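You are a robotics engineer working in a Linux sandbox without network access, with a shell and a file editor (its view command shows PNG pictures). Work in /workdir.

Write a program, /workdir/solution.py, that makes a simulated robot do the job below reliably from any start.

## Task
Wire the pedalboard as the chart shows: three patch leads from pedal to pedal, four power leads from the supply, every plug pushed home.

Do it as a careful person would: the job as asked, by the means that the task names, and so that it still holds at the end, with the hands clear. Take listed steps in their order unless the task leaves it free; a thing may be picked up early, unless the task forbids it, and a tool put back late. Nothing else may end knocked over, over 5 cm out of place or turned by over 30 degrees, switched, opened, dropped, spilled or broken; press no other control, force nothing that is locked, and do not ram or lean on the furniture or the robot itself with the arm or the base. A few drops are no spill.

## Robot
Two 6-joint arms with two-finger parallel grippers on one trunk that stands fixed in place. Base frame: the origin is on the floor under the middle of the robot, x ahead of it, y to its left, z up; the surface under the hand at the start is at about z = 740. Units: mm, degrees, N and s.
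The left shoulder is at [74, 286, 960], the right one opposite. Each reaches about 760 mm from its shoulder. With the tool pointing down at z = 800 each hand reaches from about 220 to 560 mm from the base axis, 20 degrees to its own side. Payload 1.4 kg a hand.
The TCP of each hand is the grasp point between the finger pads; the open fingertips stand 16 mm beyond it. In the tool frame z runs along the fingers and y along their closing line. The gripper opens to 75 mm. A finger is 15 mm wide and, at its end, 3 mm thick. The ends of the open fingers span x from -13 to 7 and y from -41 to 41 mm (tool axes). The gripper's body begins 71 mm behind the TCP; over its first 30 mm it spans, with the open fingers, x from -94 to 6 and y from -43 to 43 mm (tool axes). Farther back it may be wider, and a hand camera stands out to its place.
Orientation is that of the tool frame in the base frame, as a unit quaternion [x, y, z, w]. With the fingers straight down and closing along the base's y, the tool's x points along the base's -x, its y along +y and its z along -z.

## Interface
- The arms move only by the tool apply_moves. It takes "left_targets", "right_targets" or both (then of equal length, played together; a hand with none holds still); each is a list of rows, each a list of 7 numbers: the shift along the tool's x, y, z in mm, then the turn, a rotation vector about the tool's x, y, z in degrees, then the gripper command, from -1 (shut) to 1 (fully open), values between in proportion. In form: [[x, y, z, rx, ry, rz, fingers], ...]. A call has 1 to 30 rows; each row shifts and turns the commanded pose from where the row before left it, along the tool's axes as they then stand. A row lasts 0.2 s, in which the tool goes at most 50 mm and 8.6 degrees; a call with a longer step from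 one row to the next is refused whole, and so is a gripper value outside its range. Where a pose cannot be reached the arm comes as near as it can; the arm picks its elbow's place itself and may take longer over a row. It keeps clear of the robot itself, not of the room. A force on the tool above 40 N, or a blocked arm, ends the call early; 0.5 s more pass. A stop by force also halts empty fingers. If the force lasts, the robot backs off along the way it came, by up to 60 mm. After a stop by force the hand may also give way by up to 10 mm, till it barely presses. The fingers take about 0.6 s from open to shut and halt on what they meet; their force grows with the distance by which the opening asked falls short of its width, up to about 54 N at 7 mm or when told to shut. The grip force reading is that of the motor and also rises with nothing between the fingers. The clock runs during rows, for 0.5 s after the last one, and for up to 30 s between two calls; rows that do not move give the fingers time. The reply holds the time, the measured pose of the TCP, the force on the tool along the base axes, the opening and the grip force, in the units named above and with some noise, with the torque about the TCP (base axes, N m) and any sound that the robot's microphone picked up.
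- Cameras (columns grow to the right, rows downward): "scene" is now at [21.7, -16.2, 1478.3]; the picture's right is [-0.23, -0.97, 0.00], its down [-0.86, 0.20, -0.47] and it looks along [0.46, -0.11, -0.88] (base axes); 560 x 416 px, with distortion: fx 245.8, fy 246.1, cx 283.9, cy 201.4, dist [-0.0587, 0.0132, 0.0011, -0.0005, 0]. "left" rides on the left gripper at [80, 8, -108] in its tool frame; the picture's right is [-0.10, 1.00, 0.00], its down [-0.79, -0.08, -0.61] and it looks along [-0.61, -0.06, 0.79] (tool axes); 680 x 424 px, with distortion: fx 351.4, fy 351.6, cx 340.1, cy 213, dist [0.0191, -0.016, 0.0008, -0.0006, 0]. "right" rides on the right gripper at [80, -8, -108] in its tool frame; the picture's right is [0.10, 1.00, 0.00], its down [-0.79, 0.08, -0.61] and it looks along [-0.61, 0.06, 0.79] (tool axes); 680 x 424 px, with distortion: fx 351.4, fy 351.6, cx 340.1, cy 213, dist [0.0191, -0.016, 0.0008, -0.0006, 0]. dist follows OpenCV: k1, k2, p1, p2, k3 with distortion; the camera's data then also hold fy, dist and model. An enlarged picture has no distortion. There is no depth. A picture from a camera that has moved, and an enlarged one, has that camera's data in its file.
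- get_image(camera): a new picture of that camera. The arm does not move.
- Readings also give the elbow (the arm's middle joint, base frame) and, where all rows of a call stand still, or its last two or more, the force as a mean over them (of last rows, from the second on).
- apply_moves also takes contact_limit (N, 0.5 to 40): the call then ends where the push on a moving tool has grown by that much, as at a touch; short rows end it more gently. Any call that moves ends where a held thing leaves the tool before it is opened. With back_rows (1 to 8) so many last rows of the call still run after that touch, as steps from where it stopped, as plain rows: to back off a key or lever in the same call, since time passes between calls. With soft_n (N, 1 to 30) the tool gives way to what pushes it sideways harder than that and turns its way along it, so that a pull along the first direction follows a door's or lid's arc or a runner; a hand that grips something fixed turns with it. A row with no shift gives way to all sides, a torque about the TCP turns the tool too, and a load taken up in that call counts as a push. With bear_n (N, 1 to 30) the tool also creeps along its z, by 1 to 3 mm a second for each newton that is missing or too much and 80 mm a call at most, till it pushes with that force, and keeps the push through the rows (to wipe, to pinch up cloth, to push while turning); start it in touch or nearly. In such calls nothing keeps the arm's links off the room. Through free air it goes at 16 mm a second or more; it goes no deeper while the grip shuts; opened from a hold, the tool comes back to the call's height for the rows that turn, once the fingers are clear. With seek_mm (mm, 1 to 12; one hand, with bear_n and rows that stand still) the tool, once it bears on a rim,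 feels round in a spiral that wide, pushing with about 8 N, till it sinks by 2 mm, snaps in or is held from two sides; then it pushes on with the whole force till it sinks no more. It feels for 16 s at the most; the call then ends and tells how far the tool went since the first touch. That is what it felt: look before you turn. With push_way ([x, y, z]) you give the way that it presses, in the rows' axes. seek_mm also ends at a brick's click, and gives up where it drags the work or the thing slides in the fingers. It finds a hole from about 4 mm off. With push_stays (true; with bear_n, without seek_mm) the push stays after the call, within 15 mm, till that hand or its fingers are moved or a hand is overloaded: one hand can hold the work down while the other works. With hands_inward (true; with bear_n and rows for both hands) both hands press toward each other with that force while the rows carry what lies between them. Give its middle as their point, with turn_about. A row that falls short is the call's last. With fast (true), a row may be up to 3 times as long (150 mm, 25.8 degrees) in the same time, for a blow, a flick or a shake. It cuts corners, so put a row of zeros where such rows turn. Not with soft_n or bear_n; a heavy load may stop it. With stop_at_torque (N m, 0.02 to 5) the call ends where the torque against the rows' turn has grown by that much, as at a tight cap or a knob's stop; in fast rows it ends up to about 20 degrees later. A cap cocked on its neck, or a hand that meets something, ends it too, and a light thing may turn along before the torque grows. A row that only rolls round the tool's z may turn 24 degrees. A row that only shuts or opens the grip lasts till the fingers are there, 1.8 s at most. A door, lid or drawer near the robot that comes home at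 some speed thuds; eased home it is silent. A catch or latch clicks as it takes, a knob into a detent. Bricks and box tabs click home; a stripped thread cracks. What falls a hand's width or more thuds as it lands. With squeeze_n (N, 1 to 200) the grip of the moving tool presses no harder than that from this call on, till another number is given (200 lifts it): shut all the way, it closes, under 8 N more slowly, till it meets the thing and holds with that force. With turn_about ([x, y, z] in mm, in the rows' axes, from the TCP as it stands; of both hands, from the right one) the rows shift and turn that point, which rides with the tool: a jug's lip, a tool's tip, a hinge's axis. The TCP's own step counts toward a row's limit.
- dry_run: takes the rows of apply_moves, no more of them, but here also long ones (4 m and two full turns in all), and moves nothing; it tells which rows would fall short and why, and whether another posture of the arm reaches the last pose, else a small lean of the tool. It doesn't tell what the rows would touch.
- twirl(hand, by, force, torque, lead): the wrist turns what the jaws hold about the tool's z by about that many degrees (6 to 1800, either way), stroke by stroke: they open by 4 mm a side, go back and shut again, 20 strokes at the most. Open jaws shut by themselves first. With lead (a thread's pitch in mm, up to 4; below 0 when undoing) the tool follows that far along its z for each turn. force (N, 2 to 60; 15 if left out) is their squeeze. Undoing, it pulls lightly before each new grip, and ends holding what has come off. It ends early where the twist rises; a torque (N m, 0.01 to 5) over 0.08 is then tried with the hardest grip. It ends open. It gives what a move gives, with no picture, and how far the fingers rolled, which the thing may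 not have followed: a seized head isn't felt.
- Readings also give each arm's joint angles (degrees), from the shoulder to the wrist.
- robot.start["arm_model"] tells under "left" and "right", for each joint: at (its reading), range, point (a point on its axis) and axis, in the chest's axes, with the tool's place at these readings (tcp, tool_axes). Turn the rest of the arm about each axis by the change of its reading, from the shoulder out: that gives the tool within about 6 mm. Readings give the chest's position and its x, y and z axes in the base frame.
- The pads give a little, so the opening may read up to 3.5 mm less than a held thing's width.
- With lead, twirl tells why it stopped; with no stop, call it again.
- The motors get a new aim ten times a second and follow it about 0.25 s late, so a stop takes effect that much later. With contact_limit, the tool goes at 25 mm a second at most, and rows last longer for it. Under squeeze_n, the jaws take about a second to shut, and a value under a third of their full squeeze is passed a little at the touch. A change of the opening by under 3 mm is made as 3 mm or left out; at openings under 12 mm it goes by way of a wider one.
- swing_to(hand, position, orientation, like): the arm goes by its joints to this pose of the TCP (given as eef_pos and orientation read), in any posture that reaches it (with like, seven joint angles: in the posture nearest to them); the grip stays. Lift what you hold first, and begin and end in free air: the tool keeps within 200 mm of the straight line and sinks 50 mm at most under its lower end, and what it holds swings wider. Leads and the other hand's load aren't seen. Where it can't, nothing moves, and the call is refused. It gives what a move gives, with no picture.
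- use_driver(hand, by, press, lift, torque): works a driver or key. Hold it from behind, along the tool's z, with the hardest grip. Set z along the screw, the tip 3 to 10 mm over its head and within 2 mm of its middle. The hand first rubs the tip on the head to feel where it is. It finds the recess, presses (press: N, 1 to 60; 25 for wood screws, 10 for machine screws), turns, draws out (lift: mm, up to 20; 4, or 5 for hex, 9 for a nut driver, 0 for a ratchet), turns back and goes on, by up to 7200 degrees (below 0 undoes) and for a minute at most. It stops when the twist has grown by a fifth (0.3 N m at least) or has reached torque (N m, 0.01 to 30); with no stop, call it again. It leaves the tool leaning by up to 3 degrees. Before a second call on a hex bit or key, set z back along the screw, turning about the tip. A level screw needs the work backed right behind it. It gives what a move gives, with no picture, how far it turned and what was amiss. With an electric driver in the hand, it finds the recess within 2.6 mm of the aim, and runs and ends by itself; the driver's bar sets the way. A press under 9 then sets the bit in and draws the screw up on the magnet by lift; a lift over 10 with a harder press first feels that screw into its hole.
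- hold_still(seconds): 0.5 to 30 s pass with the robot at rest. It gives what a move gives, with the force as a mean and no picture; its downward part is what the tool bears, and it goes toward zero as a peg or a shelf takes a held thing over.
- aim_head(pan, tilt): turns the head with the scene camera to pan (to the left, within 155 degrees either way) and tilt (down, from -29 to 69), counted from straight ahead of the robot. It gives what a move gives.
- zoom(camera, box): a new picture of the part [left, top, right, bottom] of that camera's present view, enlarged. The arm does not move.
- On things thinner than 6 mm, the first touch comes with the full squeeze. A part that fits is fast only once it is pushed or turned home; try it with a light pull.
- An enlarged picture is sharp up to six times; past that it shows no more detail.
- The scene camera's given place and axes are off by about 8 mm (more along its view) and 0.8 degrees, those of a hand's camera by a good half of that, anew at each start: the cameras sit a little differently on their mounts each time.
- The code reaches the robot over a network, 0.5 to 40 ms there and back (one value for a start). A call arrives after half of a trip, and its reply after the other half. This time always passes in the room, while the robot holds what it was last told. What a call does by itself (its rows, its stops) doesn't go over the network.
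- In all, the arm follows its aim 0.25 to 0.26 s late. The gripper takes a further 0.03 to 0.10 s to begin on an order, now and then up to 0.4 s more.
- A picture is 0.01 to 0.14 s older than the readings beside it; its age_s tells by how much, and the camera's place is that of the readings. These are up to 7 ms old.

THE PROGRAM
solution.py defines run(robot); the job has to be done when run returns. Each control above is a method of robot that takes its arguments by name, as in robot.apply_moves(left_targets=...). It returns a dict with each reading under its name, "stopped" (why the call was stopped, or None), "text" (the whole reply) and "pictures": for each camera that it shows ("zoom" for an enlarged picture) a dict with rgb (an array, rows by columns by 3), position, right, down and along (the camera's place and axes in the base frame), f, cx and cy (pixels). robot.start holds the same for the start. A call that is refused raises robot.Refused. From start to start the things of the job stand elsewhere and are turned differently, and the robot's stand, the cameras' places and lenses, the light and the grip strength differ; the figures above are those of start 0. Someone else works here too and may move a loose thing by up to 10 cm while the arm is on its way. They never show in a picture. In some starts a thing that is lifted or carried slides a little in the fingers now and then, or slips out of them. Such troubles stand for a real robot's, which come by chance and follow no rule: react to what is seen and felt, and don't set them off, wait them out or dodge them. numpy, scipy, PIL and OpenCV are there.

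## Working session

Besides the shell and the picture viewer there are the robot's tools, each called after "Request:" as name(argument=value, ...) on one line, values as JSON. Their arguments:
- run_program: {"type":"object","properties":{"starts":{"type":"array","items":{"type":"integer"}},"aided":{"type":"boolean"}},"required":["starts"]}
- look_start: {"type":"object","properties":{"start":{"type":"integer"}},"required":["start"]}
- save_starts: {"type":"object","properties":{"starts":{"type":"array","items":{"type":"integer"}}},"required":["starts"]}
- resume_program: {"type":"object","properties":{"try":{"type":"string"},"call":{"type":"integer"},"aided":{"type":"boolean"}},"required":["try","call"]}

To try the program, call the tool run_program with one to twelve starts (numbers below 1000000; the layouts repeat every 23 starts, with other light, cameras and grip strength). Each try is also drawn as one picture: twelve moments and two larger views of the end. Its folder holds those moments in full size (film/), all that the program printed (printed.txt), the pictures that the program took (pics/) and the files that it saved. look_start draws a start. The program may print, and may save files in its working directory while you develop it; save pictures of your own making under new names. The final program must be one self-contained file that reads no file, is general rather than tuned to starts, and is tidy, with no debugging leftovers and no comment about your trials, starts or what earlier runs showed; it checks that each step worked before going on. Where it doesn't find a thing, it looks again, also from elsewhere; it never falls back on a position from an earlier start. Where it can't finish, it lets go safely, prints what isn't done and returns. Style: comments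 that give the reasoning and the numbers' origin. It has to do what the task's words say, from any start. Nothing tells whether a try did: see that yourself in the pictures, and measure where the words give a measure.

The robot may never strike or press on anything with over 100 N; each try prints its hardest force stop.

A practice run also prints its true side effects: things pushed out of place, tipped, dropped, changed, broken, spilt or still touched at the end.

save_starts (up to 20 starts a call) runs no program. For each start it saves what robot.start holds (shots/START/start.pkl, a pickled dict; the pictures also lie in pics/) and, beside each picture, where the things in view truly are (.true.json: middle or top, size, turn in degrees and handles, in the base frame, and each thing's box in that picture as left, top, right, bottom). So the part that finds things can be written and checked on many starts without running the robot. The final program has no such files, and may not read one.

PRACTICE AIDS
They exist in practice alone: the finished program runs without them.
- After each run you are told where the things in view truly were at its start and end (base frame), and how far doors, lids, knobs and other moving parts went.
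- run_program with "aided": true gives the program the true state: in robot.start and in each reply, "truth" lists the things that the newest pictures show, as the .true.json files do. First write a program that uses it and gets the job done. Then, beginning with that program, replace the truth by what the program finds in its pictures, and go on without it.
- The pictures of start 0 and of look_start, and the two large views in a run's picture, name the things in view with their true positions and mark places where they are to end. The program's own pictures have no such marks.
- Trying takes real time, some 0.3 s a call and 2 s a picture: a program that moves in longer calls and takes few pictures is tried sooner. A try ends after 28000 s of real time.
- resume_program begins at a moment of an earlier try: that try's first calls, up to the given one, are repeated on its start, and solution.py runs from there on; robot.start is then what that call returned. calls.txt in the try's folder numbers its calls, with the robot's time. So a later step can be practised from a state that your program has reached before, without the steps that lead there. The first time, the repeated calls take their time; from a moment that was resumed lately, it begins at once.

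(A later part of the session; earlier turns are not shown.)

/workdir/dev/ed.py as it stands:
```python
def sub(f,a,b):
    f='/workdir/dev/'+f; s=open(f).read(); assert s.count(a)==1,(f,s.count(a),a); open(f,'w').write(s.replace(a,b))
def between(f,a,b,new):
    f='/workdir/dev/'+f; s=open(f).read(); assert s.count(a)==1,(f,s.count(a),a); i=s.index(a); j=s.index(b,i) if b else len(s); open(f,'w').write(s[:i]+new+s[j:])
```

View /workdir/dev/m1.png

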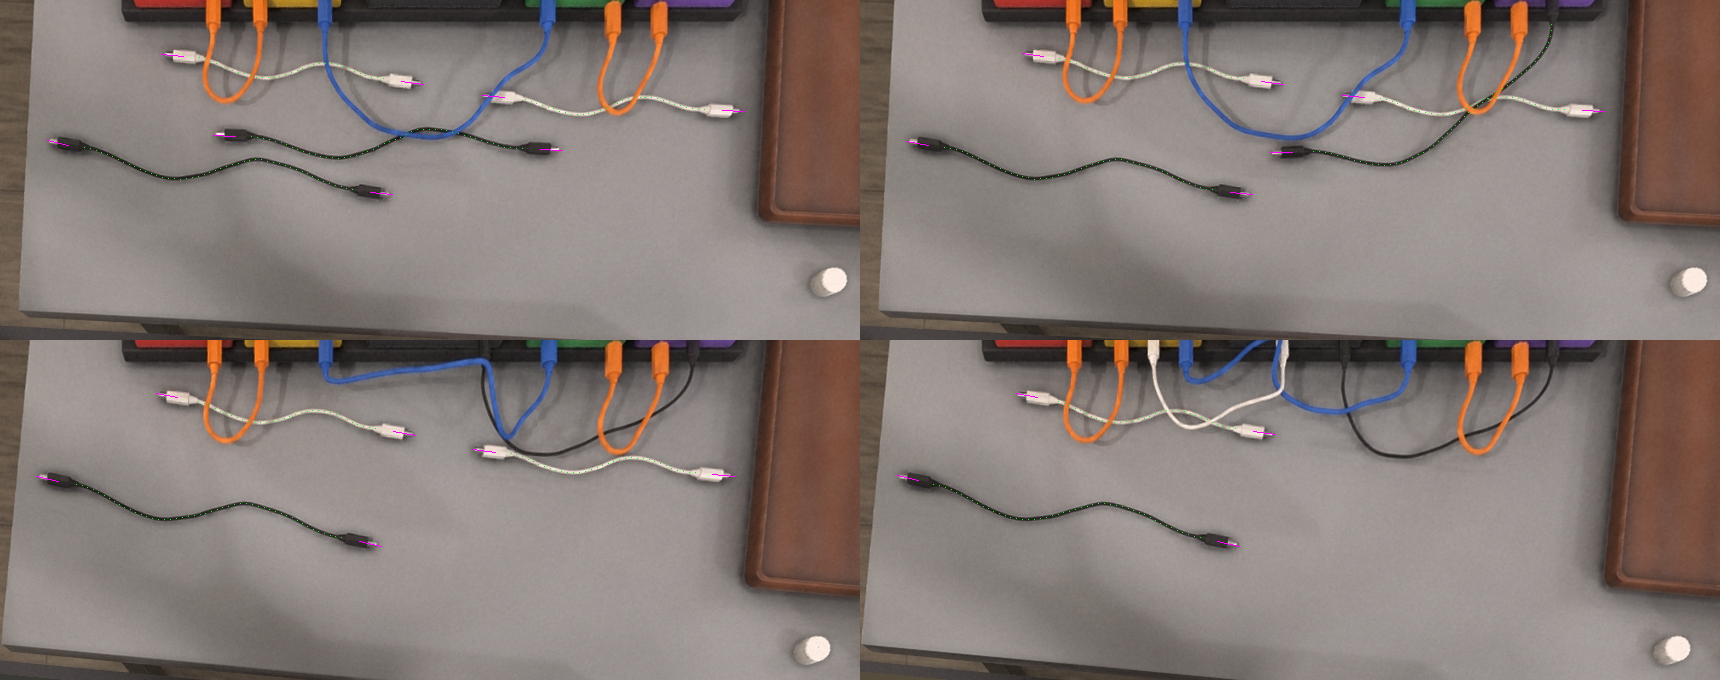

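```bash
cd /workdir; grep  '^==\|^ step\|pushed\|MISS\|near\|hover\|  hold \|slid\|down\|grip' runs/036_start1/log.txt | cut -c1-170 | awk '/== round/{r=$3} {print}' | grep -v '^slid (\[-\?0\.' | awk '/^ step/{p=1} /^==/{p=0; h=$0} /^ step/{print h} (p||/pushed|slid/)'; cd runs/036_start1; ls plan*
```

```text
== round 1 call 27 t 51.80 real 41.50
 step 3.23 orange [-151.4 326.9] 81.55 left (0.00 0.00 30.00 0.00) DRIVE OUT (0 [-186.0 186.2 0.0] 218.00)
  near (([1.4 6.7] 1.12 1.17))
  hover [2.2 -0.3 -0.4] [-0.6 0.2 -0.4] z -1.37 [-0.3 -0.3 1.1] 2.02
  down [-0.7 -1.5 -1.1] (-0.90 -0.60 3.10)
  grip 11.80 [0.5 -0.4 0.9]
  hold [0.2 -0.2 0.2] [-0.6 0.7 -0.1] 2.15 at [8.7 -0.2 -11.4] 11.80
  hold [-1.6 -0.3 0.6] [0.0 0.0 -0.3] 2.21 at [7.1 -0.5 -10.9] 11.80
  pushed DRIVE OUT False 13.50 22.06
left_gripper_width: 22.0
left_gripper_force: 0.1
MISS the left arm did not get where it was sent
  pushed DRIVE OUT False 13.50 25.96
  pushed DRIVE OUT True 13.50 28.90
== round 4 call 115 t 193.20 real 204.31
 step 1.71 orange [-184.2 163.6] -150.93 left (8.00 0.00 20.00 0.00) PHASE IN 
  near (([-9.0 -2.3] -0.66 1.16))
  hover [4.8 -2.3 2.3] [-0.1 0.6 2.3] z 1.35 [5.6 8.6 -0.7] 1.99
  down [0.6 -1.0 -0.1] (0.60 0.80 4.20)
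  grip 12.20 [-0.2 -0.8 -0.1]
  hold [-0.6 -1.9 0.3] [3.2 -1.2 -0.1] 2.10 at [11.9 -1.9 -8.2] 12.20
  hold [-1.4 1.8 -0.6] [3.0 -0.4 0.0] 2.22 at [10.5 -0.0 -8.7] 12.20
  pushed PHASE IN True 17.83 34.36
slid ([1.5 0.3 0.0] -0.26)
== round 5 call 159 t 271.40 real 312.07
 step 6.01 orange [-157.8 5.9] 76.53 right (0.00 0.00 30.00 0.00) REVERB IN (3 [-167.0 -151.2 0.0] 142.00)
  near (([1.4 8.6] 1.46 1.15))
  hover [2.9 1.1 0.2] [-1.8 0.4 0.2] z -0.76 [-0.4 -0.2 1.1] 1.98
  down [2.6 -4.2 -1.4] (-1.50 -3.10 9.00)
  grip 12.20 [-1.9 2.9 1.5]
  hold [2.7 -1.3 -0.8] [-0.2 -1.3 0.3] 2.07 at [13.6 -1.3 -13.0] 12.20
  hold [-1.9 0.9 1.0] [-0.4 1.1 0.6] 2.17 at [11.6 -0.4 -12.1] 11.80
  pushed REVERB IN False 13.50 31.04
left_gripper_width: 0.0
left_gripper_force: 36.5
MISS the right arm did not get where it was sent
slid ([4.0 -1.5 0.0] 0.86)
  pushed REVERB IN True 13.50 30.33
== round 7 call 231 t 384.40 real 463.19
 step 6.38 orange [-191.9 -234.2] -171.69 right (180.00 0.00 30.00 0.00) None ([-180.1 -141.8 -23.8] -60.00)
  near (([1.6 2.0] 2.22 1.00))
  hover [-0.0 -1.4 2.1] [-2.1 0.3 2.1] z 1.13 [2.2 7.1 4.0] 1.90
  down [0.5 0.0 -0.9] (-1.10 -2.50 4.50)
  grip 12.20 [-0.7 -0.6 0.9]
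== round 8 call 246 t 409.80 real 495.83
 step 2.32 orange [-173.9 -144.1] 136.42 right (-8.00 0.00 20.00 0.00) DELAY OUT 
  near (([-6.9 6.0] -1.21 1.14))
  hover [2.9 0.5 3.5] [-2.3 -0.5 3.5] z 2.52 [-10.5 8.6 -0.8] 1.71
  down [0.0 -0.1 -0.2] (0.10 0.00 0.60)
  grip 12.20 [-1.5 -0.1 0.8]
  hold [0.9 -1.2 -1.0] [-1.7 -1.9 0.4] 1.92 at [14.7 -1.2 -10.3] 12.20
  hold [1.3 0.7 -0.3] [-1.3 -0.5 0.1] 2.08 at [16.1 -0.5 -10.5] 12.20
  pushed DELAY OUT True 14.83 35.94
slid ([1.8 -0.6 0.0] 0.36)
== round 9 call 285 t 469.10 real 588.15
 step 7.91 blue [-282.0 -179.0] -96.69 right (0.00 -15.00 20.00 0.00) DELAY IN (6 [-237.7 77.4 0.0] 109.41)
  near (([-4.0 -5.9] -0.96 1.16))
  hover [1.7 -2.4 0.4] [-0.7 0.9 0.4] z -0.61 [0.3 0.1 -0.3] 1.83
  down [-0.4 0.7 -2.7] (-0.50 0.70 8.50)
  grip 12.50 [-0.4 1.9 1.4]
  hold [0.2 0.6 0.5] [-0.8 -1.4 -0.4] 1.31 at [13.5 0.6 -12.3] 12.50
  hold [1.1 -0.7 0.2] [0.1 2.2 0.3] 1.33 at [14.6 -0.1 -11.9] 12.50
  pushed DELAY IN True 16.50 35.02
slid ([1.4 -0.5 0.0] 0.27)
== round 10 call 322 t 522.80 real 670.78
 step 3.76 blue [-244.1 96.3] 103.69 right (-8.00 0.00 30.00 0.00) PHASE OUT 
  near (([-2.6 9.2] 0.09 1.07))
  hover [2.2 0.7 2.1] [-3.4 -0.2 2.1] z 1.12 [-11.5 0.6 0.3] 1.80
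  down [-0.5 -0.8 -1.5] (-0.90 -1.10 3.00)
  grip 12.20 [0.0 1.8 1.4]
  hold [1.5 -0.9 0.3] [-2.5 -3.3 1.0] 1.94 at [10.7 -0.9 -11.8] 12.20
  hold [-1.9 0.8 0.8] [0.4 2.8 0.0] 2.03 at [8.8 -0.0 -11.1] 12.20
  pushed PHASE OUT True 16.50 31.21
== round 11 call 361 t 581.80 real 762.67
 step 2.82 black [-104.8 -245.2] -98.25 right (0.00 0.00 30.00 0.00) REVERB 9V (5 [-96.0 4.4 0.0] 73.49)
  near (([0.2 -1.9] -0.78 1.03))
  hover [-2.3 0.1 1.1] [-0.1 -0.3 1.1] z 1.60 [-0.1 0.0 0.1] 2.36
  down [-0.2 1.1 -0.8] (-3.10 -0.20 1.80)
  grip 9.10 [-0.1 -0.2 0.7]
  hold [1.2 0.6 -0.0] [-0.1 -1.8 0.1] 2.13 at [11.2 0.6 -13.0] 9.10
  hold [1.9 -0.7 -0.9] [0.4 -0.2 0.3] 2.06 at [13.1 -0.2 -13.8] 9.10
  pushed REVERB 9V False 12.70 6.69
left_gripper_width: 0.0
left_gripper_force: 36.5
MISS the left arm did not get where it was sent
left_gripper_width: 0.0
left_gripper_force: 36.6
  pushed REVERB 9V False 12.70 5.57
  pushed REVERB 9V False 12.70 4.81
  pushed REVERB 9V False 12.70 5.72
== round 15 call 476 t 774.40 real 1029.50
 step 0.08 black [-80.1 4.7] 75.08 right (0.00 0.00 30.00 0.00) supply 4 
  near ()
MISS it no longer lies where it was seen
== round 16 call 483 t 786.70 real 1038.60
 step 4.06 black [-80.5 5.1] 75.02 right (0.00 0.00 30.00 0.00) supply 4 
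  near ()
MISS it no longer lies where it was seen
== round 17 call 490 t 799.00 real 1048.14
 step 6.56 black [-80.5 5.1] 74.81 left (-16.00 0.00 30.00 0.00) supply 4 
  near (([2.1 6.5] 4.58 0.96))
  hover [0.6 0.5 1.5] [-2.4 -0.3 1.5] z 2.04 [-9.3 -2.2 1.3] 2.12
  down [-0.4 0.4 -1.3] (3.00 -5.60 2.90)
  grip 9.50 [0.8 0.0 1.2]
  hold [0.5 0.1 -0.4] [-1.2 0.8 -0.4] 2.40 at [9.6 0.1 -13.8] 9.50
  hold [-2.6 -0.6 0.7] [-1.9 0.7 -0.0] 2.25 at [7.0 -0.5 -13.2] 9.50
  pushed supply 4 True 19.50 11.40
== round 18 call 526 t 851.00 real 1136.00
 step 2.78 black [-72.4 323.1] 79.98 left (0.00 0.00 30.00 0.00) DRIVE 9V (0 [-117.9 43.9 0.0] 264.36)
  near (([2.2 3.3] 4.17 1.02))
  hover [-1.2 -1.1 1.1] [-0.8 0.5 1.1] z 1.58 [-0.8 -1.3 1.3] 2.38
  down [-0.6 -0.6 0.1] (-1.80 0.60 2.50)
  grip 9.10 [0.4 0.7 -0.2]
  hold [1.5 -0.3 -1.0] [-0.0 -1.5 -0.1] 2.40 at [11.1 -0.3 -13.0] 9.10
  hold [-0.9 -0.0 -0.4] [2.0 0.8 0.2] 2.26 at [10.2 -0.3 -13.5] 9.10
  pushed DRIVE 9V False 12.70 8.73
left_gripper_width: 9.1
left_gripper_force: 50.9
MISS the right arm did not get where it was sent
left_gripper_width: 22.0
left_gripper_force: 0.2
slid ([1.0 0.1 0.0] -0.12)
  pushed DRIVE 9V False 12.70 6.34
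  pushed DRIVE 9V False 12.70 6.68
  pushed DRIVE 9V False 12.70 6.86
== round 22 call 645 t 1045.80 real 1419.17
 step 3.61 black [-121.8 30.9] -82.19 left (0.00 0.00 30.00 0.00) supply 1 
  near ()
MISS it no longer lies where it was seen
== round 23 call 652 t 1057.70 real 1428.02
 step 8.96 black [-121.8 30.8] -82.38 left (0.00 0.00 30.00 0.00) supply 1 
  near ()
MISS it no longer lies where it was seen
== round 24 call 659 t 1070.30 real 1437.90
 step 11.77 black [-121.8 30.9] -82.69 right (16.00 0.00 30.00 0.00) supply 1 
  near (([0.5 1.2] 3.76 0.87))
  hover [-0.4 0.4 0.9] [4.6 0.9 0.9] z 1.43 [13.5 -0.5 6.0] 2.31
  down [0.6 0.5 -1.3] (2.80 3.50 0.60)
  grip 9.50 [-0.8 0.7 0.8]
  hold [1.5 0.7 -0.8] [1.3 -2.6 0.4] 1.56 at [12.0 0.7 -13.7] 9.50
  hold [0.3 -0.7 0.9] [-0.6 1.1 0.8] 1.55 at [12.3 -0.0 -12.8] 9.50
  pushed supply 1 False 22.50 57.63
slid None
slid ([5.5 0.1 0.0] -0.72)
  pushed supply 1 True 10.50 9.66
== round 26 call 715 t 1149.70 real 1610.28
 step 2.04 white [-147.3 -315.8] -81.53 right (0.00 0.00 30.00 0.00) DELAY 9V (0 [-180.7 -130.5 0.0] 116.00)
  near (([0.7 -4.2] 0.11 1.07))
  hover [-5.4 0.3 3.3] [-5.6 0.2 3.3] z 3.80 [0.2 0.9 -0.2] 2.09
  down [0.2 0.1 0.4] (0.50 0.50 0.40)
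  grip 8.70 [0.4 0.1 -0.4]
  hold [2.9 -0.4 -1.8] [0.5 -2.7 0.8] 1.89 at [12.4 -0.4 -13.6] 8.70
  hold [-0.0 -0.3 0.2] [0.9 1.1 -0.1] 1.93 at [12.4 -0.6 -13.4] 8.70
  pushed DELAY 9V False 7.50 -2.14
  hold [0.6 -0.2 -0.2] [-0.6 1.0 -0.1] 2.22 at [12.9 -0.8 -13.6] 8.70
  pushed DELAY 9V False 7.50 1.95
  hold [0.8 0.4 0.1] [-1.5 -4.3 0.3] 2.18 at [13.7 -0.4 -13.5] 8.70
  pushed DELAY 9V False 7.50 2.86
  hold [-0.1 -0.2 -0.2] [-0.9 -0.6 -0.0] 2.27 at [13.7 -0.6 -13.7] 8.70
  pushed DELAY 9V False 7.50 2.38
  hold [0.0 0.0 -0.5] [-0.4 4.3 -0.1] 2.20 at [13.7 -0.6 -14.2] 8.70
  pushed DELAY 9V False 7.50 2.06
  hold [0.6 0.3 -0.7] [-0.3 0.4 0.6] 2.24 at [14.3 -0.3 -14.9] 8.70
  pushed DELAY 9V False 15.93 4.17
left_gripper_width: 0.0
left_gripper_force: 39.4
MISS the right arm did not get where it was sent
  pushed DELAY 9V False 7.50 3.46
  pushed DELAY 9V False 7.50 3.35
  pushed DELAY 9V False 15.93 5.15
== round 30 call 873 t 1360.80 real 1976.23
 step 0.15 white [-199.6 -61.3] 130.22 right (0.00 0.00 30.00 0.00) supply 3 
  near (([-4.7 6.1] -1.31 1.17))
  hover [-2.0 -0.9 3.2] [-5.7 -0.5 3.2] z 3.69 [-16.5 0.1 0.0] 1.94
  down [0.5 -1.4 2.3] (0.70 0.40 -0.90)
  grip 9.50 [-0.4 2.0 -2.2]
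  hold [1.7 -0.9 -2.0] [-1.9 -5.2 0.9] 1.41 at [12.1 -0.9 -11.9] 9.50
  hold [0.3 0.1 0.1] [0.8 -0.0 0.8] 1.62 at [12.3 -0.8 -11.8] 9.50
  pushed supply 3 False 7.50 -1.46
  hold [0.2 0.2 -0.3] [1.2 0.1 -0.2] 1.70 at [12.5 -0.6 -12.1] 9.50
  pushed supply 3 False 7.50 1.95
  hold [-0.4 -0.1 0.9] [2.0 0.3 -0.3] 1.74 at [12.1 -0.8 -11.2] 9.50
  pushed supply 3 False 7.50 1.49
  hold [0.5 0.2 -0.0] [0.3 -2.9 0.4] 1.70 at [12.5 -0.5 -11.2] 9.50
  pushed supply 3 False 7.50 2.00
  hold [-0.5 0.0 0.3] [-0.0 2.8 -0.6] 1.66 at [12.0 -0.5 -11.0] 9.50
  pushed supply 3 False 7.50 1.44
  hold [-0.1 0.0 0.4] [-1.6 -2.9 0.2] 1.77 at [11.9 -0.5 -10.7] 9.50
  pushed supply 3 False 7.50 1.47
  hold [0.7 -0.3 -0.7] [-0.3 -0.9 -0.1] 1.72 at [12.7 -0.8 -11.2] 9.50
  pushed supply 3 False 7.50 2.37
  hold [0.2 0.2 1.6] [-1.9 -5.6 -1.1] 2.05 at [12.6 -0.7 -9.6] 9.10
  pushed supply 3 False 7.50 -0.79
MISS the pin did not find supply 3
plan01.png
plan04.png
plan05.png
plan07.png
plan08.png
plan09.png
plan10.png
plan11.png
plan15.png
plan16.png
plan17.png
plan18.png
plan22.png
plan23.png
plan24.png
plan26.png
plan30.png
```

```bash
cd /workdir/dev; wc -l p1.py p2.py p3.py p4.py dbg.py ed.py build.sh; cat build.sh; cat p1.py
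```

```text
  511 p1.py
  301 p2.py
  262 p3.py
  454 p4.py
   76 dbg.py
    4 ed.py
    5 build.sh
 1613 total
#!/bin/bash
# build.sh [python lines for the dev wrapper]  |  build.sh final
cd /workdir; cat dev/p1.py dev/p2.py dev/p3.py dev/p4.py > dev/main.py
if [ "$1" = final ]; then grep -v '#DBG$' dev/main.py > solution.py
else printf "import sys; sys.path.insert(0,'/workdir/dev')\nimport dbg\n$1\nfrom main import run\n" > solution.py; fi
"""Wires the pedalboard: first the three patch leads, then the four power leads.

The lettering on the pedals ties the three cameras and both arms to the board. The scene camera
finds the leads; a hand camera then measures one plug, on the table and again between the fingers,
and the hand pushes it into its socket until it snaps. After each plug the table is looked over
anew, so a plug that has slipped, rolled or been moved is simply taken from where it now lies.

Lengths are mm, angles degrees, forces N. Unless said otherwise places are in the board's frame:
origin in the middle of the row of sockets, x into the sockets, y to the left, z up. A heading is
the way a pin or a hand points, seen from above; 0 is into the sockets.
"""
from collections import namedtuple
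import copy

import cv2
import numpy as np
from PIL import Image, ImageDraw, ImageFont
from scipy.spatial.transform import Rotation
import dbg  #DBG

# ---------------------------------------------------------------------------------------------
# The job and its things. Sizes are measured on the parts in enlarged pictures.

PEDALS = {'DRIVE': 243., 'PHASE': 137., 'DELAY': -137., 'REVERB': -243.}   # y of their middles
JACKS = {'IN': 31., '9V': 0., 'OUT': -31.}                                  # y from a pedal's middle
SOCKETS = {f'{pedal} {jack}': y + dy for pedal, y in PEDALS.items() for jack, dy in JACKS.items()}
SOCKETS.update({f'supply {n}': 75. - 30 * n for n in (1, 2, 3, 4)})
TOP = 23.05          # the tops of the pedals and of the supply
TABLE = -41.
SOCKET_HEIGHT = 781.  # base frame: the surface at 740, less TABLE

# The chart behind the board, each line with the colour of the lead that is cut to its length.
Line = namedtuple('Line', 'colour left right')
CHART = [Line('orange', 'DRIVE OUT', 'PHASE IN'), Line('blue', 'PHASE OUT', 'DELAY IN'),
         Line('orange', 'DELAY OUT', 'REVERB IN'),
         Line('black', 'DRIVE 9V', 'supply 1'), Line('white', 'PHASE 9V', 'supply 2'),
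         Line('white', 'supply 3', 'DELAY 9V'), Line('black', 'supply 4', 'REVERB 9V')]

# A plug is a pin, an eight-sided body and a strain relief. The pads take it `grip` behind the
# body's front: far enough back for the fingers to stay 3 mm off the pedal when it is home.
Kind = namedtuple('Kind', 'width body relief pin grip')
PATCH = Kind(13., 28., 8., 30., 16.5)
POWER = Kind(10., 21., 9., 9.5, 14.)
KIND = {'orange': PATCH, 'blue': PATCH, 'white': POWER, 'black': POWER}
TAKES = {socket: KIND[line.colour] for line in CHART for socket in line[1:]}
CABLE = {'orange': 150., 'blue': 312., 'white': 189., 'black': 281.}      # from relief to relief

Plug = namedtuple('Plug', 'middle heading score')     # middle of the body; score 1.2 if all is seen
Lead = namedtuple('Lead', 'colour plugs socket course')   # loose plugs; the socket that holds the rest


class Miss(Exception):
    """A step didn't work. The job goes on from a fresh look at the table."""


# ---------------------------------------------------------------------------------------------
# Geometry. All of it takes stacks of values as well as single ones.

RAD = np.pi / 180
EX, EY, EZ = np.eye(3)


def norm(v):
    return np.linalg.norm(v, axis=-1)


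def wrap(angle):
    return (angle + 180) % 360 - 180


def ramp(x, low, high):
    return np.clip((x - low) / (high - low), 0, 1)


def towards(heading):
    return np.stack([np.cos(heading * RAD), np.sin(heading * RAD), np.zeros(np.shape(heading))], -1)


def bearing(v):
    return np.arctan2(v[..., 1], v[..., 0]) / RAD


def rotm(v):
    """Rotation vector (radians) to matrix."""
    v = np.array(v, float)
    return Rotation.from_rotvec(v.reshape(-1, 3)).as_matrix().reshape(v.shape[:-1] + (3, 3))


def rotv(R):
    return Rotation.from_matrix(np.array(R).reshape(-1, 3, 3)).as_rotvec().reshape(R.shape[:-1])


def about(axis, angle):
    return rotm(np.multiply.outer(angle, axis) * RAD)


def back(R):
    return np.swapaxes(R, -1, -2)


def apply(R, v):
    return (R @ np.asarray(v)[..., None])[..., 0]


def posture(heading, tilt=30., roll=0.):
    """Tool axes. Tilted by 30 degrees the fingers' slanting front edge stands nearly upright, clear
    of the pedals, and the hand camera sees plug and socket together."""
    return about(EZ, heading) @ about(EX, roll) @ about(EY, -tilt) @ np.diag([-1., 1, -1])


def heading_of(R):
    return bearing(np.cross(R[..., 1], EZ))


def corners(xs, ys, zs):
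    return np.array([(x, y, z) for x in xs for y in ys for z in zs], float)


# ---------------------------------------------------------------------------------------------
# Pictures, and where a camera stands as told by the board's lettering.

def pick(image, px):
    """The image's values at any array of (column, row)."""
    flat = np.float32(px).reshape(-1, 2)
    block = np.zeros((len(flat) // 1000 + 1, 1000, 2), np.float32)   # remap wants a plane of places
    block.reshape(-1, 2)[:len(flat)] = flat
    out = cv2.remap(image, block, None, cv2.INTER_LINEAR, borderMode=cv2.BORDER_REPLICATE)
    return out.reshape(-1, *image.shape[2:])[:len(flat)].reshape(px.shape[:-1] + image.shape[2:])


class View:
    """A picture with its lens, and the camera's place p and axes R in the frame of the moment."""

    def __init__(self, reply):
        picture, = reply['pictures'].values()
        self.rgb = picture['rgb']
        self.size = np.array(self.rgb.shape[1::-1])
        self.f = np.array([picture['f'], picture.get('fy', picture['f'])])
        self.centre = np.array([picture['cx'], picture['cy']])
        self.dist = np.array(picture.get('dist', np.zeros(5)), float)
        self.p = np.array(picture['position'], float)
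        self.R = rotm(rotv(np.array([picture['right'], picture['down'], picture['along']]).T))

    def at(self, p, R):
        view = copy.copy(self)
        view.p, view.R = p, R
        return view

    def project(self, X):
        X = (X - self.p) @ self.R
        x, y = (np.clip(X[..., i] / np.maximum(X[..., 2], 1e-3), -1.7, 1.7) for i in (0, 1))
        if self.dist.any():
            k1, k2, p1, p2, k3 = self.dist
            r = x * x + y * y
            x, y = x * k + 2 * p1 * x * y + p2 * (r + 2 * x * x), y * k + p1 * (r + 2 * y * y) + 2 * p2 * x * y
        return np.stack([x, y], -1) * self.f + self.centre

    def shows(self, X, border=0):
        px = self.project(X)
        return ((px > border) & (px < self.size - 1 - border)).all(-1)

    def colours(self, X):
        return pick(self.rgb, self.project(X))

    def drop(self, X, z):
        """X, moved along the line of sight to the height z."""
        return self.p + (X - self.p) * ((z - self.p[2]) / (X[..., 2] - self.p[2]))[..., None]

    def box(self, X):
        px = self.project(X)
        low = np.clip(px.min(0), 0, self.size - 20)
        return [*map(float, low), *map(float, np.clip(px.max(0), low + 20, self.size))]


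FINE = 3    # pixels per mm of the marks' patterns
Mark = namedtuple('Mark', 'middle right down pattern channel small')


def lettering(text, width, height):
    sheet = Image.new('L', (900, 160))
    pen = ImageDraw.Draw(sheet)
    pen.text((20, 20), text, 255, ImageFont.load_default(100), stroke_width=2)
    if text == '1':     # the supply's 1 has a foot, that of the built-in font has none
        left, _, right, bottom = sheet.getbbox()
        pen.rectangle((left, bottom - 11, right + 16, bottom - 1), 255)
    size = round(width * FINE), round(height * FINE)
    ink = cv2.resize(np.float32(sheet.crop(sheet.getbbox())), size, interpolation=cv2.INTER_AREA)
    return cv2.GaussianBlur(np.pad(ink, 2 * FINE), (0, 0), 1.)


def socket_ring(radius, face):
    r = np.hypot(*np.mgrid[-7 * FINE:7 * FINE + 1, -7 * FINE:7 * FINE + 1]) / FINE
    return cv2.GaussianBlur(np.float32(np.where(r < radius, 0, np.where(r < radius + .7, 150, face))), (0, 0), 1.)


def board_marks():
    """All that is printed on the board, and its sockets, each with the colour channel that shows
    it best against its paint: red, yellow (with black letters), green, violet and black."""
    marks = []

    def add(middle, right, down, pattern, channel, small=False):
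        marks.append(Mark(np.array(middle, float), right, down, pattern, np.float32(channel), small))

    for name, dy, height, ink, paint in (('DRIVE', -.2, 15.8, EY, EX), ('PHASE', -.3, 14, -EX, EX),
                                         ('DELAY', .6, 14.8, EX, EY), ('REVERB', -.1, 11.7, EY, EZ)):
        add((75.6, PEDALS[name] + dy, TOP), EY, EX, lettering(name, 67.5, height), ink)
        for jack, w, h, on_top, radius in (('IN', 12.6, 10, 1.06, 3.6), ('9V', 16.2, 10, 1.06, 3.15),
                                           ('OUT', 23.3, 8.2, 1, 3.6)):
            y = SOCKETS[f'{name} {jack}']
            add((0, y, 14.75), -EY, -EZ, lettering(jack, w, h), ink)
            add((9.1, y, TOP), -EY, -EX, lettering(jack, w * on_top, h * on_top), ink)
            add((-.4, y, 0), -EY, -EZ, socket_ring(radius, 200), paint, True)
    grey = .3, .4, .3
    for n in '1234':
        y = SOCKETS[f'supply {n}']
        add((0, y, 14.75), -EY, -EZ, lettering(n, 7.7 if n == '4' else 6.9, 10), grey)
        add((10.6, y + .2, TOP), -EY, -EX, lettering(n, 11 if n == '4' else 9.8, 14.2), grey)
        add((-.4, y, 0), -EY, -EZ, socket_ring(3.15, 15), grey, True)
    add((39.6, -.6, TOP), -EY, -EX, lettering('9 V SUPPLY', 88, 11.2), grey)
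    return marks


MARKS = board_marks()


def find_marks(view, reach):
    """The marks that show within `reach` mm of where the view expects them: their places on the
    board, and the points in their planes where they seem to be."""
    def vertex(before, at, after):
        return .5 * (before - after) / min(before - 2 * at + after, -1e-9)

    found = []
    for mark in MARKS:
        sight = (mark.middle - view.p) / norm(mark.middle - view.p)
        facing = sight @ np.cross(mark.right, mark.down) > .2
        # The rings are alike and 30 mm apart, so a wide search would mix them up.
        if not facing or not view.shows(mark.middle, -reach) or (mark.small and reach > 15):
            continue
        m = int(reach * FINE)
        h, w = mark.pattern.shape
        i, j = np.mgrid[-m:h + m, -m:w + m]
        X = mark.middle + ((j - (w - 1) / 2)[..., None] * mark.right + (i - (h - 1) / 2)[..., None] * mark.down) / FINE
        match = cv2.matchTemplate(view.colours(X).astype(np.float32) @ mark.channel, mark.pattern, cv2.TM_CCOEFF_NORMED)
        i, j = np.unravel_index(match.argmax(), match.shape)
        if match[i, j] > .62 and 0 < i < 2 * m and 0 < j < 2 * m and view.shows(X[i:i + h:h - 1, j:j + w:w - 1]).all():
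            shift = ((j - m + vertex(*match[i, j - 1:j + 2])) * mark.right
                     + (i - m + vertex(*match[i - 1:i + 2, j])) * mark.down)
            found.append((mark.middle, mark.middle + shift / FINE))
    return np.array(found).reshape(-1, 2, 3).transpose(1, 0, 2)


def resect(view, spread, turn, reaches):
    """Moves the view to where the marks fit, from within about `spread` mm and `turn` degrees.
    Gives the new view, how many marks agree, and the information matrix of its shift and turn."""
    given, prior = view, np.diag(np.repeat([spread, turn * RAD], 3) ** -2.)
    for reach in reaches:
        X, seen = find_marks(view, reach)
        if len(X) < 3:
            return given, 0, None
        px = view.project(seen)
        for slack in np.r_[np.geomspace(2 * reach, 1, 10), 1, 1]:    # wrong matches lose weight by and by
            now = view.project(X)
            slopes = np.stack([(view.project(X - .01 * e) - now) / .01 for e in np.eye(3)]
                              + [(view.project(X - 1e-4 * np.cross(e, X - view.p)) - now) / 1e-4 for e in np.eye(3)], -1)
            # A mark is good to 0.2 pixels and to the 0.12 mm of its measured place.
            noise = np.hypot(.2, .12 * view.f[0] / ((X - view.p) @ view.R[:, 2]))[:, None]
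            error, slopes = (px - now) / noise, slopes / noise[..., None]
            weight = (1 + (norm(error) / (2.5 * slack)) ** 2) ** -2 / slack ** 2
            info = np.einsum('n,nia,nib->ab', weight, slopes, slopes)
            pull = prior @ np.r_[given.p - view.p, rotv(given.R @ view.R.T)]
            step = np.linalg.solve(info + prior, np.einsum('n,nia,ni->a', weight, slopes, error) + pull)
            view = view.at(view.p + step[:3], rotm(step[3:]) @ view.R)
    return view, (norm(error) < 3).sum(), info


def board_shift(views, reach):
    """How the board has slid on the table, seen by cameras whose places are known: (shift, turn),
    or None if too few marks agree."""
    X, seen = [], []
    for view in views:
        a, b = find_marks(view, reach)
        X.append(a[:, :2] @ [1, 1j])
        seen.append(view.drop(b, a[:, 2])[:, :2] @ [1, 1j])
    X, seen = np.concatenate(X), np.concatenate(seen)
    if len(X) < 6:
        return None
    error = np.abs(seen - X)
    for slack in np.geomspace(reach, .4, 8):
        weight = (1 + (error / slack) ** 2) ** -2
        a, b = weight @ X / weight.sum(), weight @ seen / weight.sum()
        turn = np.angle(weight @ ((seen - b) * np.conj(X - a)))
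        shift = b - a * np.exp(1j * turn)
        error = np.abs(seen - shift - X * np.exp(1j * turn))
    return (np.array([shift.real, shift.imag, 0]), turn / RAD) if (error < .8).sum() >= 6 else None


def find_board(view):
    """The board's origin and axes in the base frame, roughly, from the row of four painted tops;
    and the share of that paint which is seen."""
    x, y = np.mgrid[250:900:4, -600:600:4]
    tops = np.dstack([x, y, np.full(x.shape, SOCKET_HEIGHT + TOP)])
    hsv = cv2.cvtColor(view.colours(tops), cv2.COLOR_RGB2HSV_FULL).astype(float)
    paints = [cv2.blur(np.float32((np.abs(wrap(hsv[..., 0] * 360 / 256 - hue)) < within) & (hsv[..., 1] > vivid)), (22, 28))
              for hue, within, vivid in ((0, 14, 110), (46, 14, 110), (132, 35, 70), (262, 28, 70))]
    best = -1, None, None
    for turn in np.arange(-40., 41):
        c, s, _ = towards(turn) / 4
        share = sum(cv2.warpAffine(paint, np.array([[1, 0, -dy * c], [0, 1, dy * s]]), paint.shape[::-1])
                    for paint, dy in zip(paints, PEDALS.values())) / 4
        i = np.unravel_index(share.argmax(), share.shape)
        if share[i] > best[0]:
            best = share[i], tops[i], about(EZ, turn)
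    share, middle, axes = best
    return middle - axes @ [52, 0, TOP], axes, share


# ---------------------------------------------------------------------------------------------
# Finding plugs and cables.

class Plan:
    """A piece of the table as from straight above, a pixel a mm, at the height of a lying plug's
    axis; with a mask (0 to 1) for each colour of lead."""
    HEIGHT = TABLE + 5.5

    def __init__(self, views, low, high):
        self.low = np.round(low[:2])
        x, y = np.mgrid[self.low[0]:high[0], self.low[1]:high[1]]
        X = np.dstack([x, y, np.full(x.shape, self.HEIGHT)])
        self.rgb = views[0].colours(X)
        for view in views[1:]:
            self.rgb = np.where(view.shows(X, 2)[..., None], view.colours(X), self.rgb)
        # Colours are taken as log ratios to the ground around, which removes light, cast and
        # shade. On the grey table orange is 1.5 redder than blue, blue is -1.1, white is 0.45
        # lighter and black 1.1 darker; the ramps reach about halfway there.
        ground = np.log(cv2.medianBlur(self.rgb, 45) + np.float32(4))
        ratio = np.log(self.rgb + np.float32(4)) - ground
        tone, warmth, level = ratio.mean(2), ratio[..., 0] - ratio[..., 2], ground.mean(2)
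        plain = ramp(np.abs(warmth), .6, .35)
        dark_ground = np.minimum(level - np.percentile(level, 65) + .35, 0)   # grey isn't white there
        self.masks = {'orange': ramp(warmth, .5, 1), 'blue': ramp(-warmth, .35, .75),
                      'white': ramp(tone + dark_ground, .08, .3) * plain, 'black': ramp(-tone, .35, .8) * plain}
        hue = ground[..., 0] - ground[..., 2]
        self.off_table = cv2.blur(np.float32((dark_ground < -.1) | (np.abs(hue - np.median(hue)) > .25)), (41, 41))
        self.ridges = {colour: cv2.GaussianBlur(mask, (0, 0), .8) for colour, mask in self.masks.items()}

    def read(self, image, X):
        return pick(image, (X[..., :2] - self.low)[..., ::-1])

    def plugs(self, colour):
        """Whatever may be a plug of this colour, the best first. A body is full of the colour and
        has none beside it or ahead; a cable goes on from its rear."""
        kind, mask = KIND[colour], self.masks[colour]
        l, w = kind.body / 2, kind.width / 2
        spots, weights = [], []
        for start, end, across, weight in ((1 - l, l - 1, np.linspace(1 - w, w - 1, 4), 1),
                                           (-l, l, (-w - 3.5, -w - 1.5, w + 1.5, w + 3.5), -.6),
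                                           (l + 1.5, l + 5, (.5 - w, 1.5 - w, w - 1.5, w - .5), -.4),
                                           (-l - 10, -l - 5, (-w - .5, w + .5), -.2),
                                           (-l - 12, -l - 1, (0,), .2)):
            spots.append(corners(np.linspace(start, end, int((end - start) / 3) + 2), across, (0,)))
            weights += [weight / len(spots[-1])] * len(spots[-1])
        spots = np.concatenate(spots)

        def fit(X, heading):
            return self.read(mask, X[..., None, :] + spots @ back(about(EZ, heading))) @ weights

        X = np.argwhere(cv2.blur(mask, (7, 7))[::2, ::2] > .72) * 2 + self.low
        X, headings = np.c_[X, np.full(len(X), self.HEIGHT)], np.arange(0., 360, 10)
        scores, guesses = fit(X[:, None], headings), []
        while scores.size and scores.max() > .55 and len(guesses) < 30:
            i, j = np.unravel_index(scores.argmax(), scores.shape)
            near = np.mgrid[-2:2.1:.5, -2:2.1:.5, -9:9.1:1.5].reshape(3, -1).T
            score = fit(X[i] + near * [1, 1, 0], headings[j] + near[:, 2])
            best = np.average(near, 0, np.exp((score - score.max()) / .015))
            plug = Plug(X[i] + best * [1, 1, 0], wrap(headings[j] + best[2]), score.max())
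            scores[np.ix_(norm(X - plug.middle) < kind.width, np.abs(wrap(headings - plug.heading)) < 120)] = 0
            # Front and rear look much alike; 30 mm of cable tell them apart.
            gaps = self.follow(colour, root(kind, plug), plug.heading + 180, 30)[-1].cost[0]
            guesses.append((plug.score - .03 * gaps, plug))
        plugs = []
        for worth, plug in sorted(guesses, key=lambda guess: -guess[0]):
            offsets = [np.abs((plug.middle - other.middle) @ about(EZ, other.heading)) for other in plugs]
            if worth > .5 and not any(along < kind.body and across < .7 * kind.width for along, across, _ in offsets):
                plugs.append(plug)
        return plugs

    Step = namedtuple('Step', 'place heading cost parent')

    def follow(self, colour, place, heading, length):
        """The 400 cheapest ways that a cable may take from here, in steps of 3 mm. Bends and steps
        off its colour cost, so it runs straight on under or across another cable."""
        turns = np.arange(-12., 13, 4)
        steps = [self.Step(np.array([place]), np.array([heading]), np.zeros(1), np.zeros(1, int))]
        for _ in range(int(length / 3)):
            last = steps[-1]
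            parent, turn = np.repeat(np.arange(len(last.cost)), len(turns)), np.tile(turns, len(last.cost))
            heading = last.heading[parent] + turn
            place = last.place[parent] + 3 * towards(heading)
            cost = last.cost[parent] + (turn / 20) ** 2 + ramp(self.read(self.ridges[colour], place), .85, .1)
            order = np.argsort(cost)
            alike = np.round(np.c_[place[:, :2] / 1.2, heading % 360 / 8]) @ [1e6, 1e2, 1]
            keep = order[np.sort(np.unique(alike[order], return_index=True)[1])][:400]
            steps.append(self.Step(place[keep], heading[keep], cost[keep], parent[keep]))
        return steps

    @staticmethod
    def join(steps, colour, plug):
        """What it costs to take this plug for the far end of the cable in `steps`, and its course.
        A true lead costs under 10, or some 30 where much of it is hidden."""
        end = root(KIND[colour], plug)
        costs = [step.cost + (norm(step.place - end) / 2.5) ** 2 + (wrap(step.heading - plug.heading) / 20) ** 2
                 + ((3 * n - CABLE[colour]) / 15) ** 2 for n, step in enumerate(steps)]
        n = int(np.argmin([cost.min() for cost in costs]))
        i, course = costs[n].argmin(), []
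        for step in steps[n::-1]:
            course.append(step.place[i])
            i = step.parent[i]
        return costs[n].min() + 30 * max(1.05 - plug.score, 0), np.array(course[::-1])


def root(kind, plug):
    """Where the cable leaves a plug."""
    return plug.middle - towards(plug.heading) * (kind.body / 2 + kind.relief - 2)


def body_edges(kind):
    """The 24 edges of a plug's body (x along the pin), and the normals of the two faces at each."""
    def around(angles):
        return np.roll(towards(angles), 1, -1)

    angles = np.arange(8) * 45.
    corner = around(angles + 22.5) * kind.width / 2 / np.cos(22.5 * RAD)
    following, half, cap, face = np.roll(corner, -1, 0), EX * kind.body / 2, np.tile(EX, (8, 1)), around(angles + 45)
    ends = np.stack([np.r_[corner + half, corner + half, corner - half],
                     np.r_[corner - half, following + half, following - half]], 1)
    return ends, np.stack([np.r_[around(angles), cap, -cap], np.r_[face, face, face]], 1)


def fit_plug(view, kind, middle, axes, spread, turn):
    """Fits the body's edges to an enlarged picture; its known size gives the distance. `spread` is
    how far it may be off (lengthwise in the picture, across, along the sight) and `turn` how far
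    turned (roll, pitch, yaw). Gives its middle and axes, and the edges' mean strength."""
    edges, normals = body_edges(kind)
    sight = (middle - view.p) / norm(middle - view.p)
    across = np.cross(sight, axes[:, 0]) / norm(np.cross(sight, axes[:, 0]))
    ways = np.array([np.cross(across, sight), across, sight])
    sigma = np.r_[spread, np.array(turn) * RAD]
    scale = view.f[0] / ((middle - view.p) @ view.R[:, 2])        # pixels per mm
    image = cv2.GaussianBlur(np.log(view.rgb + np.float32(25)), (0, 0), max(.04 * scale, .6))
    # This filter answers to a step and not to a slope, so soft shadows don't draw the fit.
    sharp = np.float32([.25, .25, 0, -.75, -.75, 0, .75, .75, 0, -.25, -.25])[:, None]
    n, cell = 90, .1 * scale                                      # each edge is sought 9 mm around
    grid = np.mgrid[-n:n + 1, -n:n + 1].transpose(1, 2, 0) * cell
    rng = np.random.default_rng(0)

    def pose(u):
        x = u * sigma
        return middle + x[:, :3] @ ways, axes @ rotm(x[:, 3:] * [0, 1, 1]) @ rotm(x[:, 3:] * EX)

    def strength(u, maps):
        p, R = pose(u)
        off = view.project(p[:, None] + pieces.mean(1) @ back(R)) - centres
        at = np.clip(np.einsum('sab,nsb->nsa', frames, off) / cell, -n, n) + n
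        at[..., 0] += np.arange(len(pieces)) * (2 * n + 1)
        return pick(maps, at[..., ::-1]) @ weights / weights.sum()

    best = np.zeros((1, 6))
    for width, reaches in ((1., (6, 4, 3, 2, 1, 0)), (.25, (3, 2, 1, 0))):
        (p,), (R,) = pose(best)
        seen = (np.einsum('ei,efi->ef', (view.p - p) @ R - edges[:, 0], normals) > 0).any(1)
        pieces = np.array([(a + (b - a) * i / parts, a + (b - a) * (i + 1) / parts) for a, b in edges[seen]
                           for parts in [3 if a[0] != b[0] else 1] for i in range(parts)])
        px = view.project(p + pieces @ R.T)
        centres, lengths = px.mean(1), norm(px[:, 1] - px[:, 0]) + 1e-6
        along = (px[:, 1] - px[:, 0]) / lengths[:, None]
        frames = np.stack([along[:, ::-1] * [1, -1], along], 1)
        weights = lengths * np.where(pieces[:, 0, 0] != pieces[:, 1, 0], .6, 1)
        # For each piece of edge, a map of how strongly an edge of its length and slant shows.
        maps = np.concatenate([np.log1p(norm(cv2.filter2D(cv2.blur(
            pick(image, centre + grid @ frame), (2 * int(.4 * length / cell) + 1, 1)), -1, sharp)) / .03)
            for centre, frame, length in zip(centres, frames, lengths)])
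        u = best + width * np.r_[np.zeros((1, 6)), rng.normal(size=(int(12000 * width), 6))]
        for reach in reaches:     # breed the best poses, on edges that are widened less and less
            widened = cv2.dilate(maps, np.ones((2 * reach + 1, 1)))
            widened = cv2.GaussianBlur(widened, (1, 0), 0, sigmaY=.5 + reach / 2) if reach else maps
            jitter = np.minimum(.03 * (1 + reach) / (sigma * [1, 1, .2, 5, 12, 12]), .5)
            for _ in range(3):
                top = u[np.argsort(.012 * (u ** 2).sum(1) - strength(u, widened))[:30 + 30 * reach]]
                a, b, c = top[rng.integers(len(top), size=(3, 500 + 300 * reach))]
                u = np.r_[top, a + rng.uniform(0, .6, (len(a), 1)) * (b - c) + jitter * rng.normal(size=a.shape)]
        best = top[:5].mean(0)[None]
    (p,), (R,) = pose(best)
    dbg.fit(view, kind, middle, axes, spread, turn, p, R, strength(best, maps)[0])  #DBG
    return p, R, strength(best, maps)[0]


def find_finger(views, outline):
    """The shift that lays a finger's outline (pixels, clockwise) on an edge from dark to light. The
    fingers are what stays dark in the pictures from all places."""
    px, out = [], []
    for a, b in zip(outline, outline[1:]):
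        px += [*np.linspace(a, b, 14)[1:-1]]
        out += [(b - a)[::-1] * [1, -1] / norm(b - a)] * 12
    light = np.minimum(np.max([view.rgb.mean(2) / np.median(view.rgb) for view in views], 0), 1.1).astype(np.float32)
    best = np.zeros(2)
    for reach, step, probe in ((36, 1.5, 2), (2, .1, 1)):
        shifts = best + np.mgrid[-reach:reach:step, -reach:reach:step].reshape(2, -1).T
        outside, inside = (pick(light, shifts[:, None] + px + side * np.array(out)) for side in (probe, -probe))
        best = shifts[np.tanh((outside - inside) * probe ** 2).mean(1).argmax()]
    return best
```

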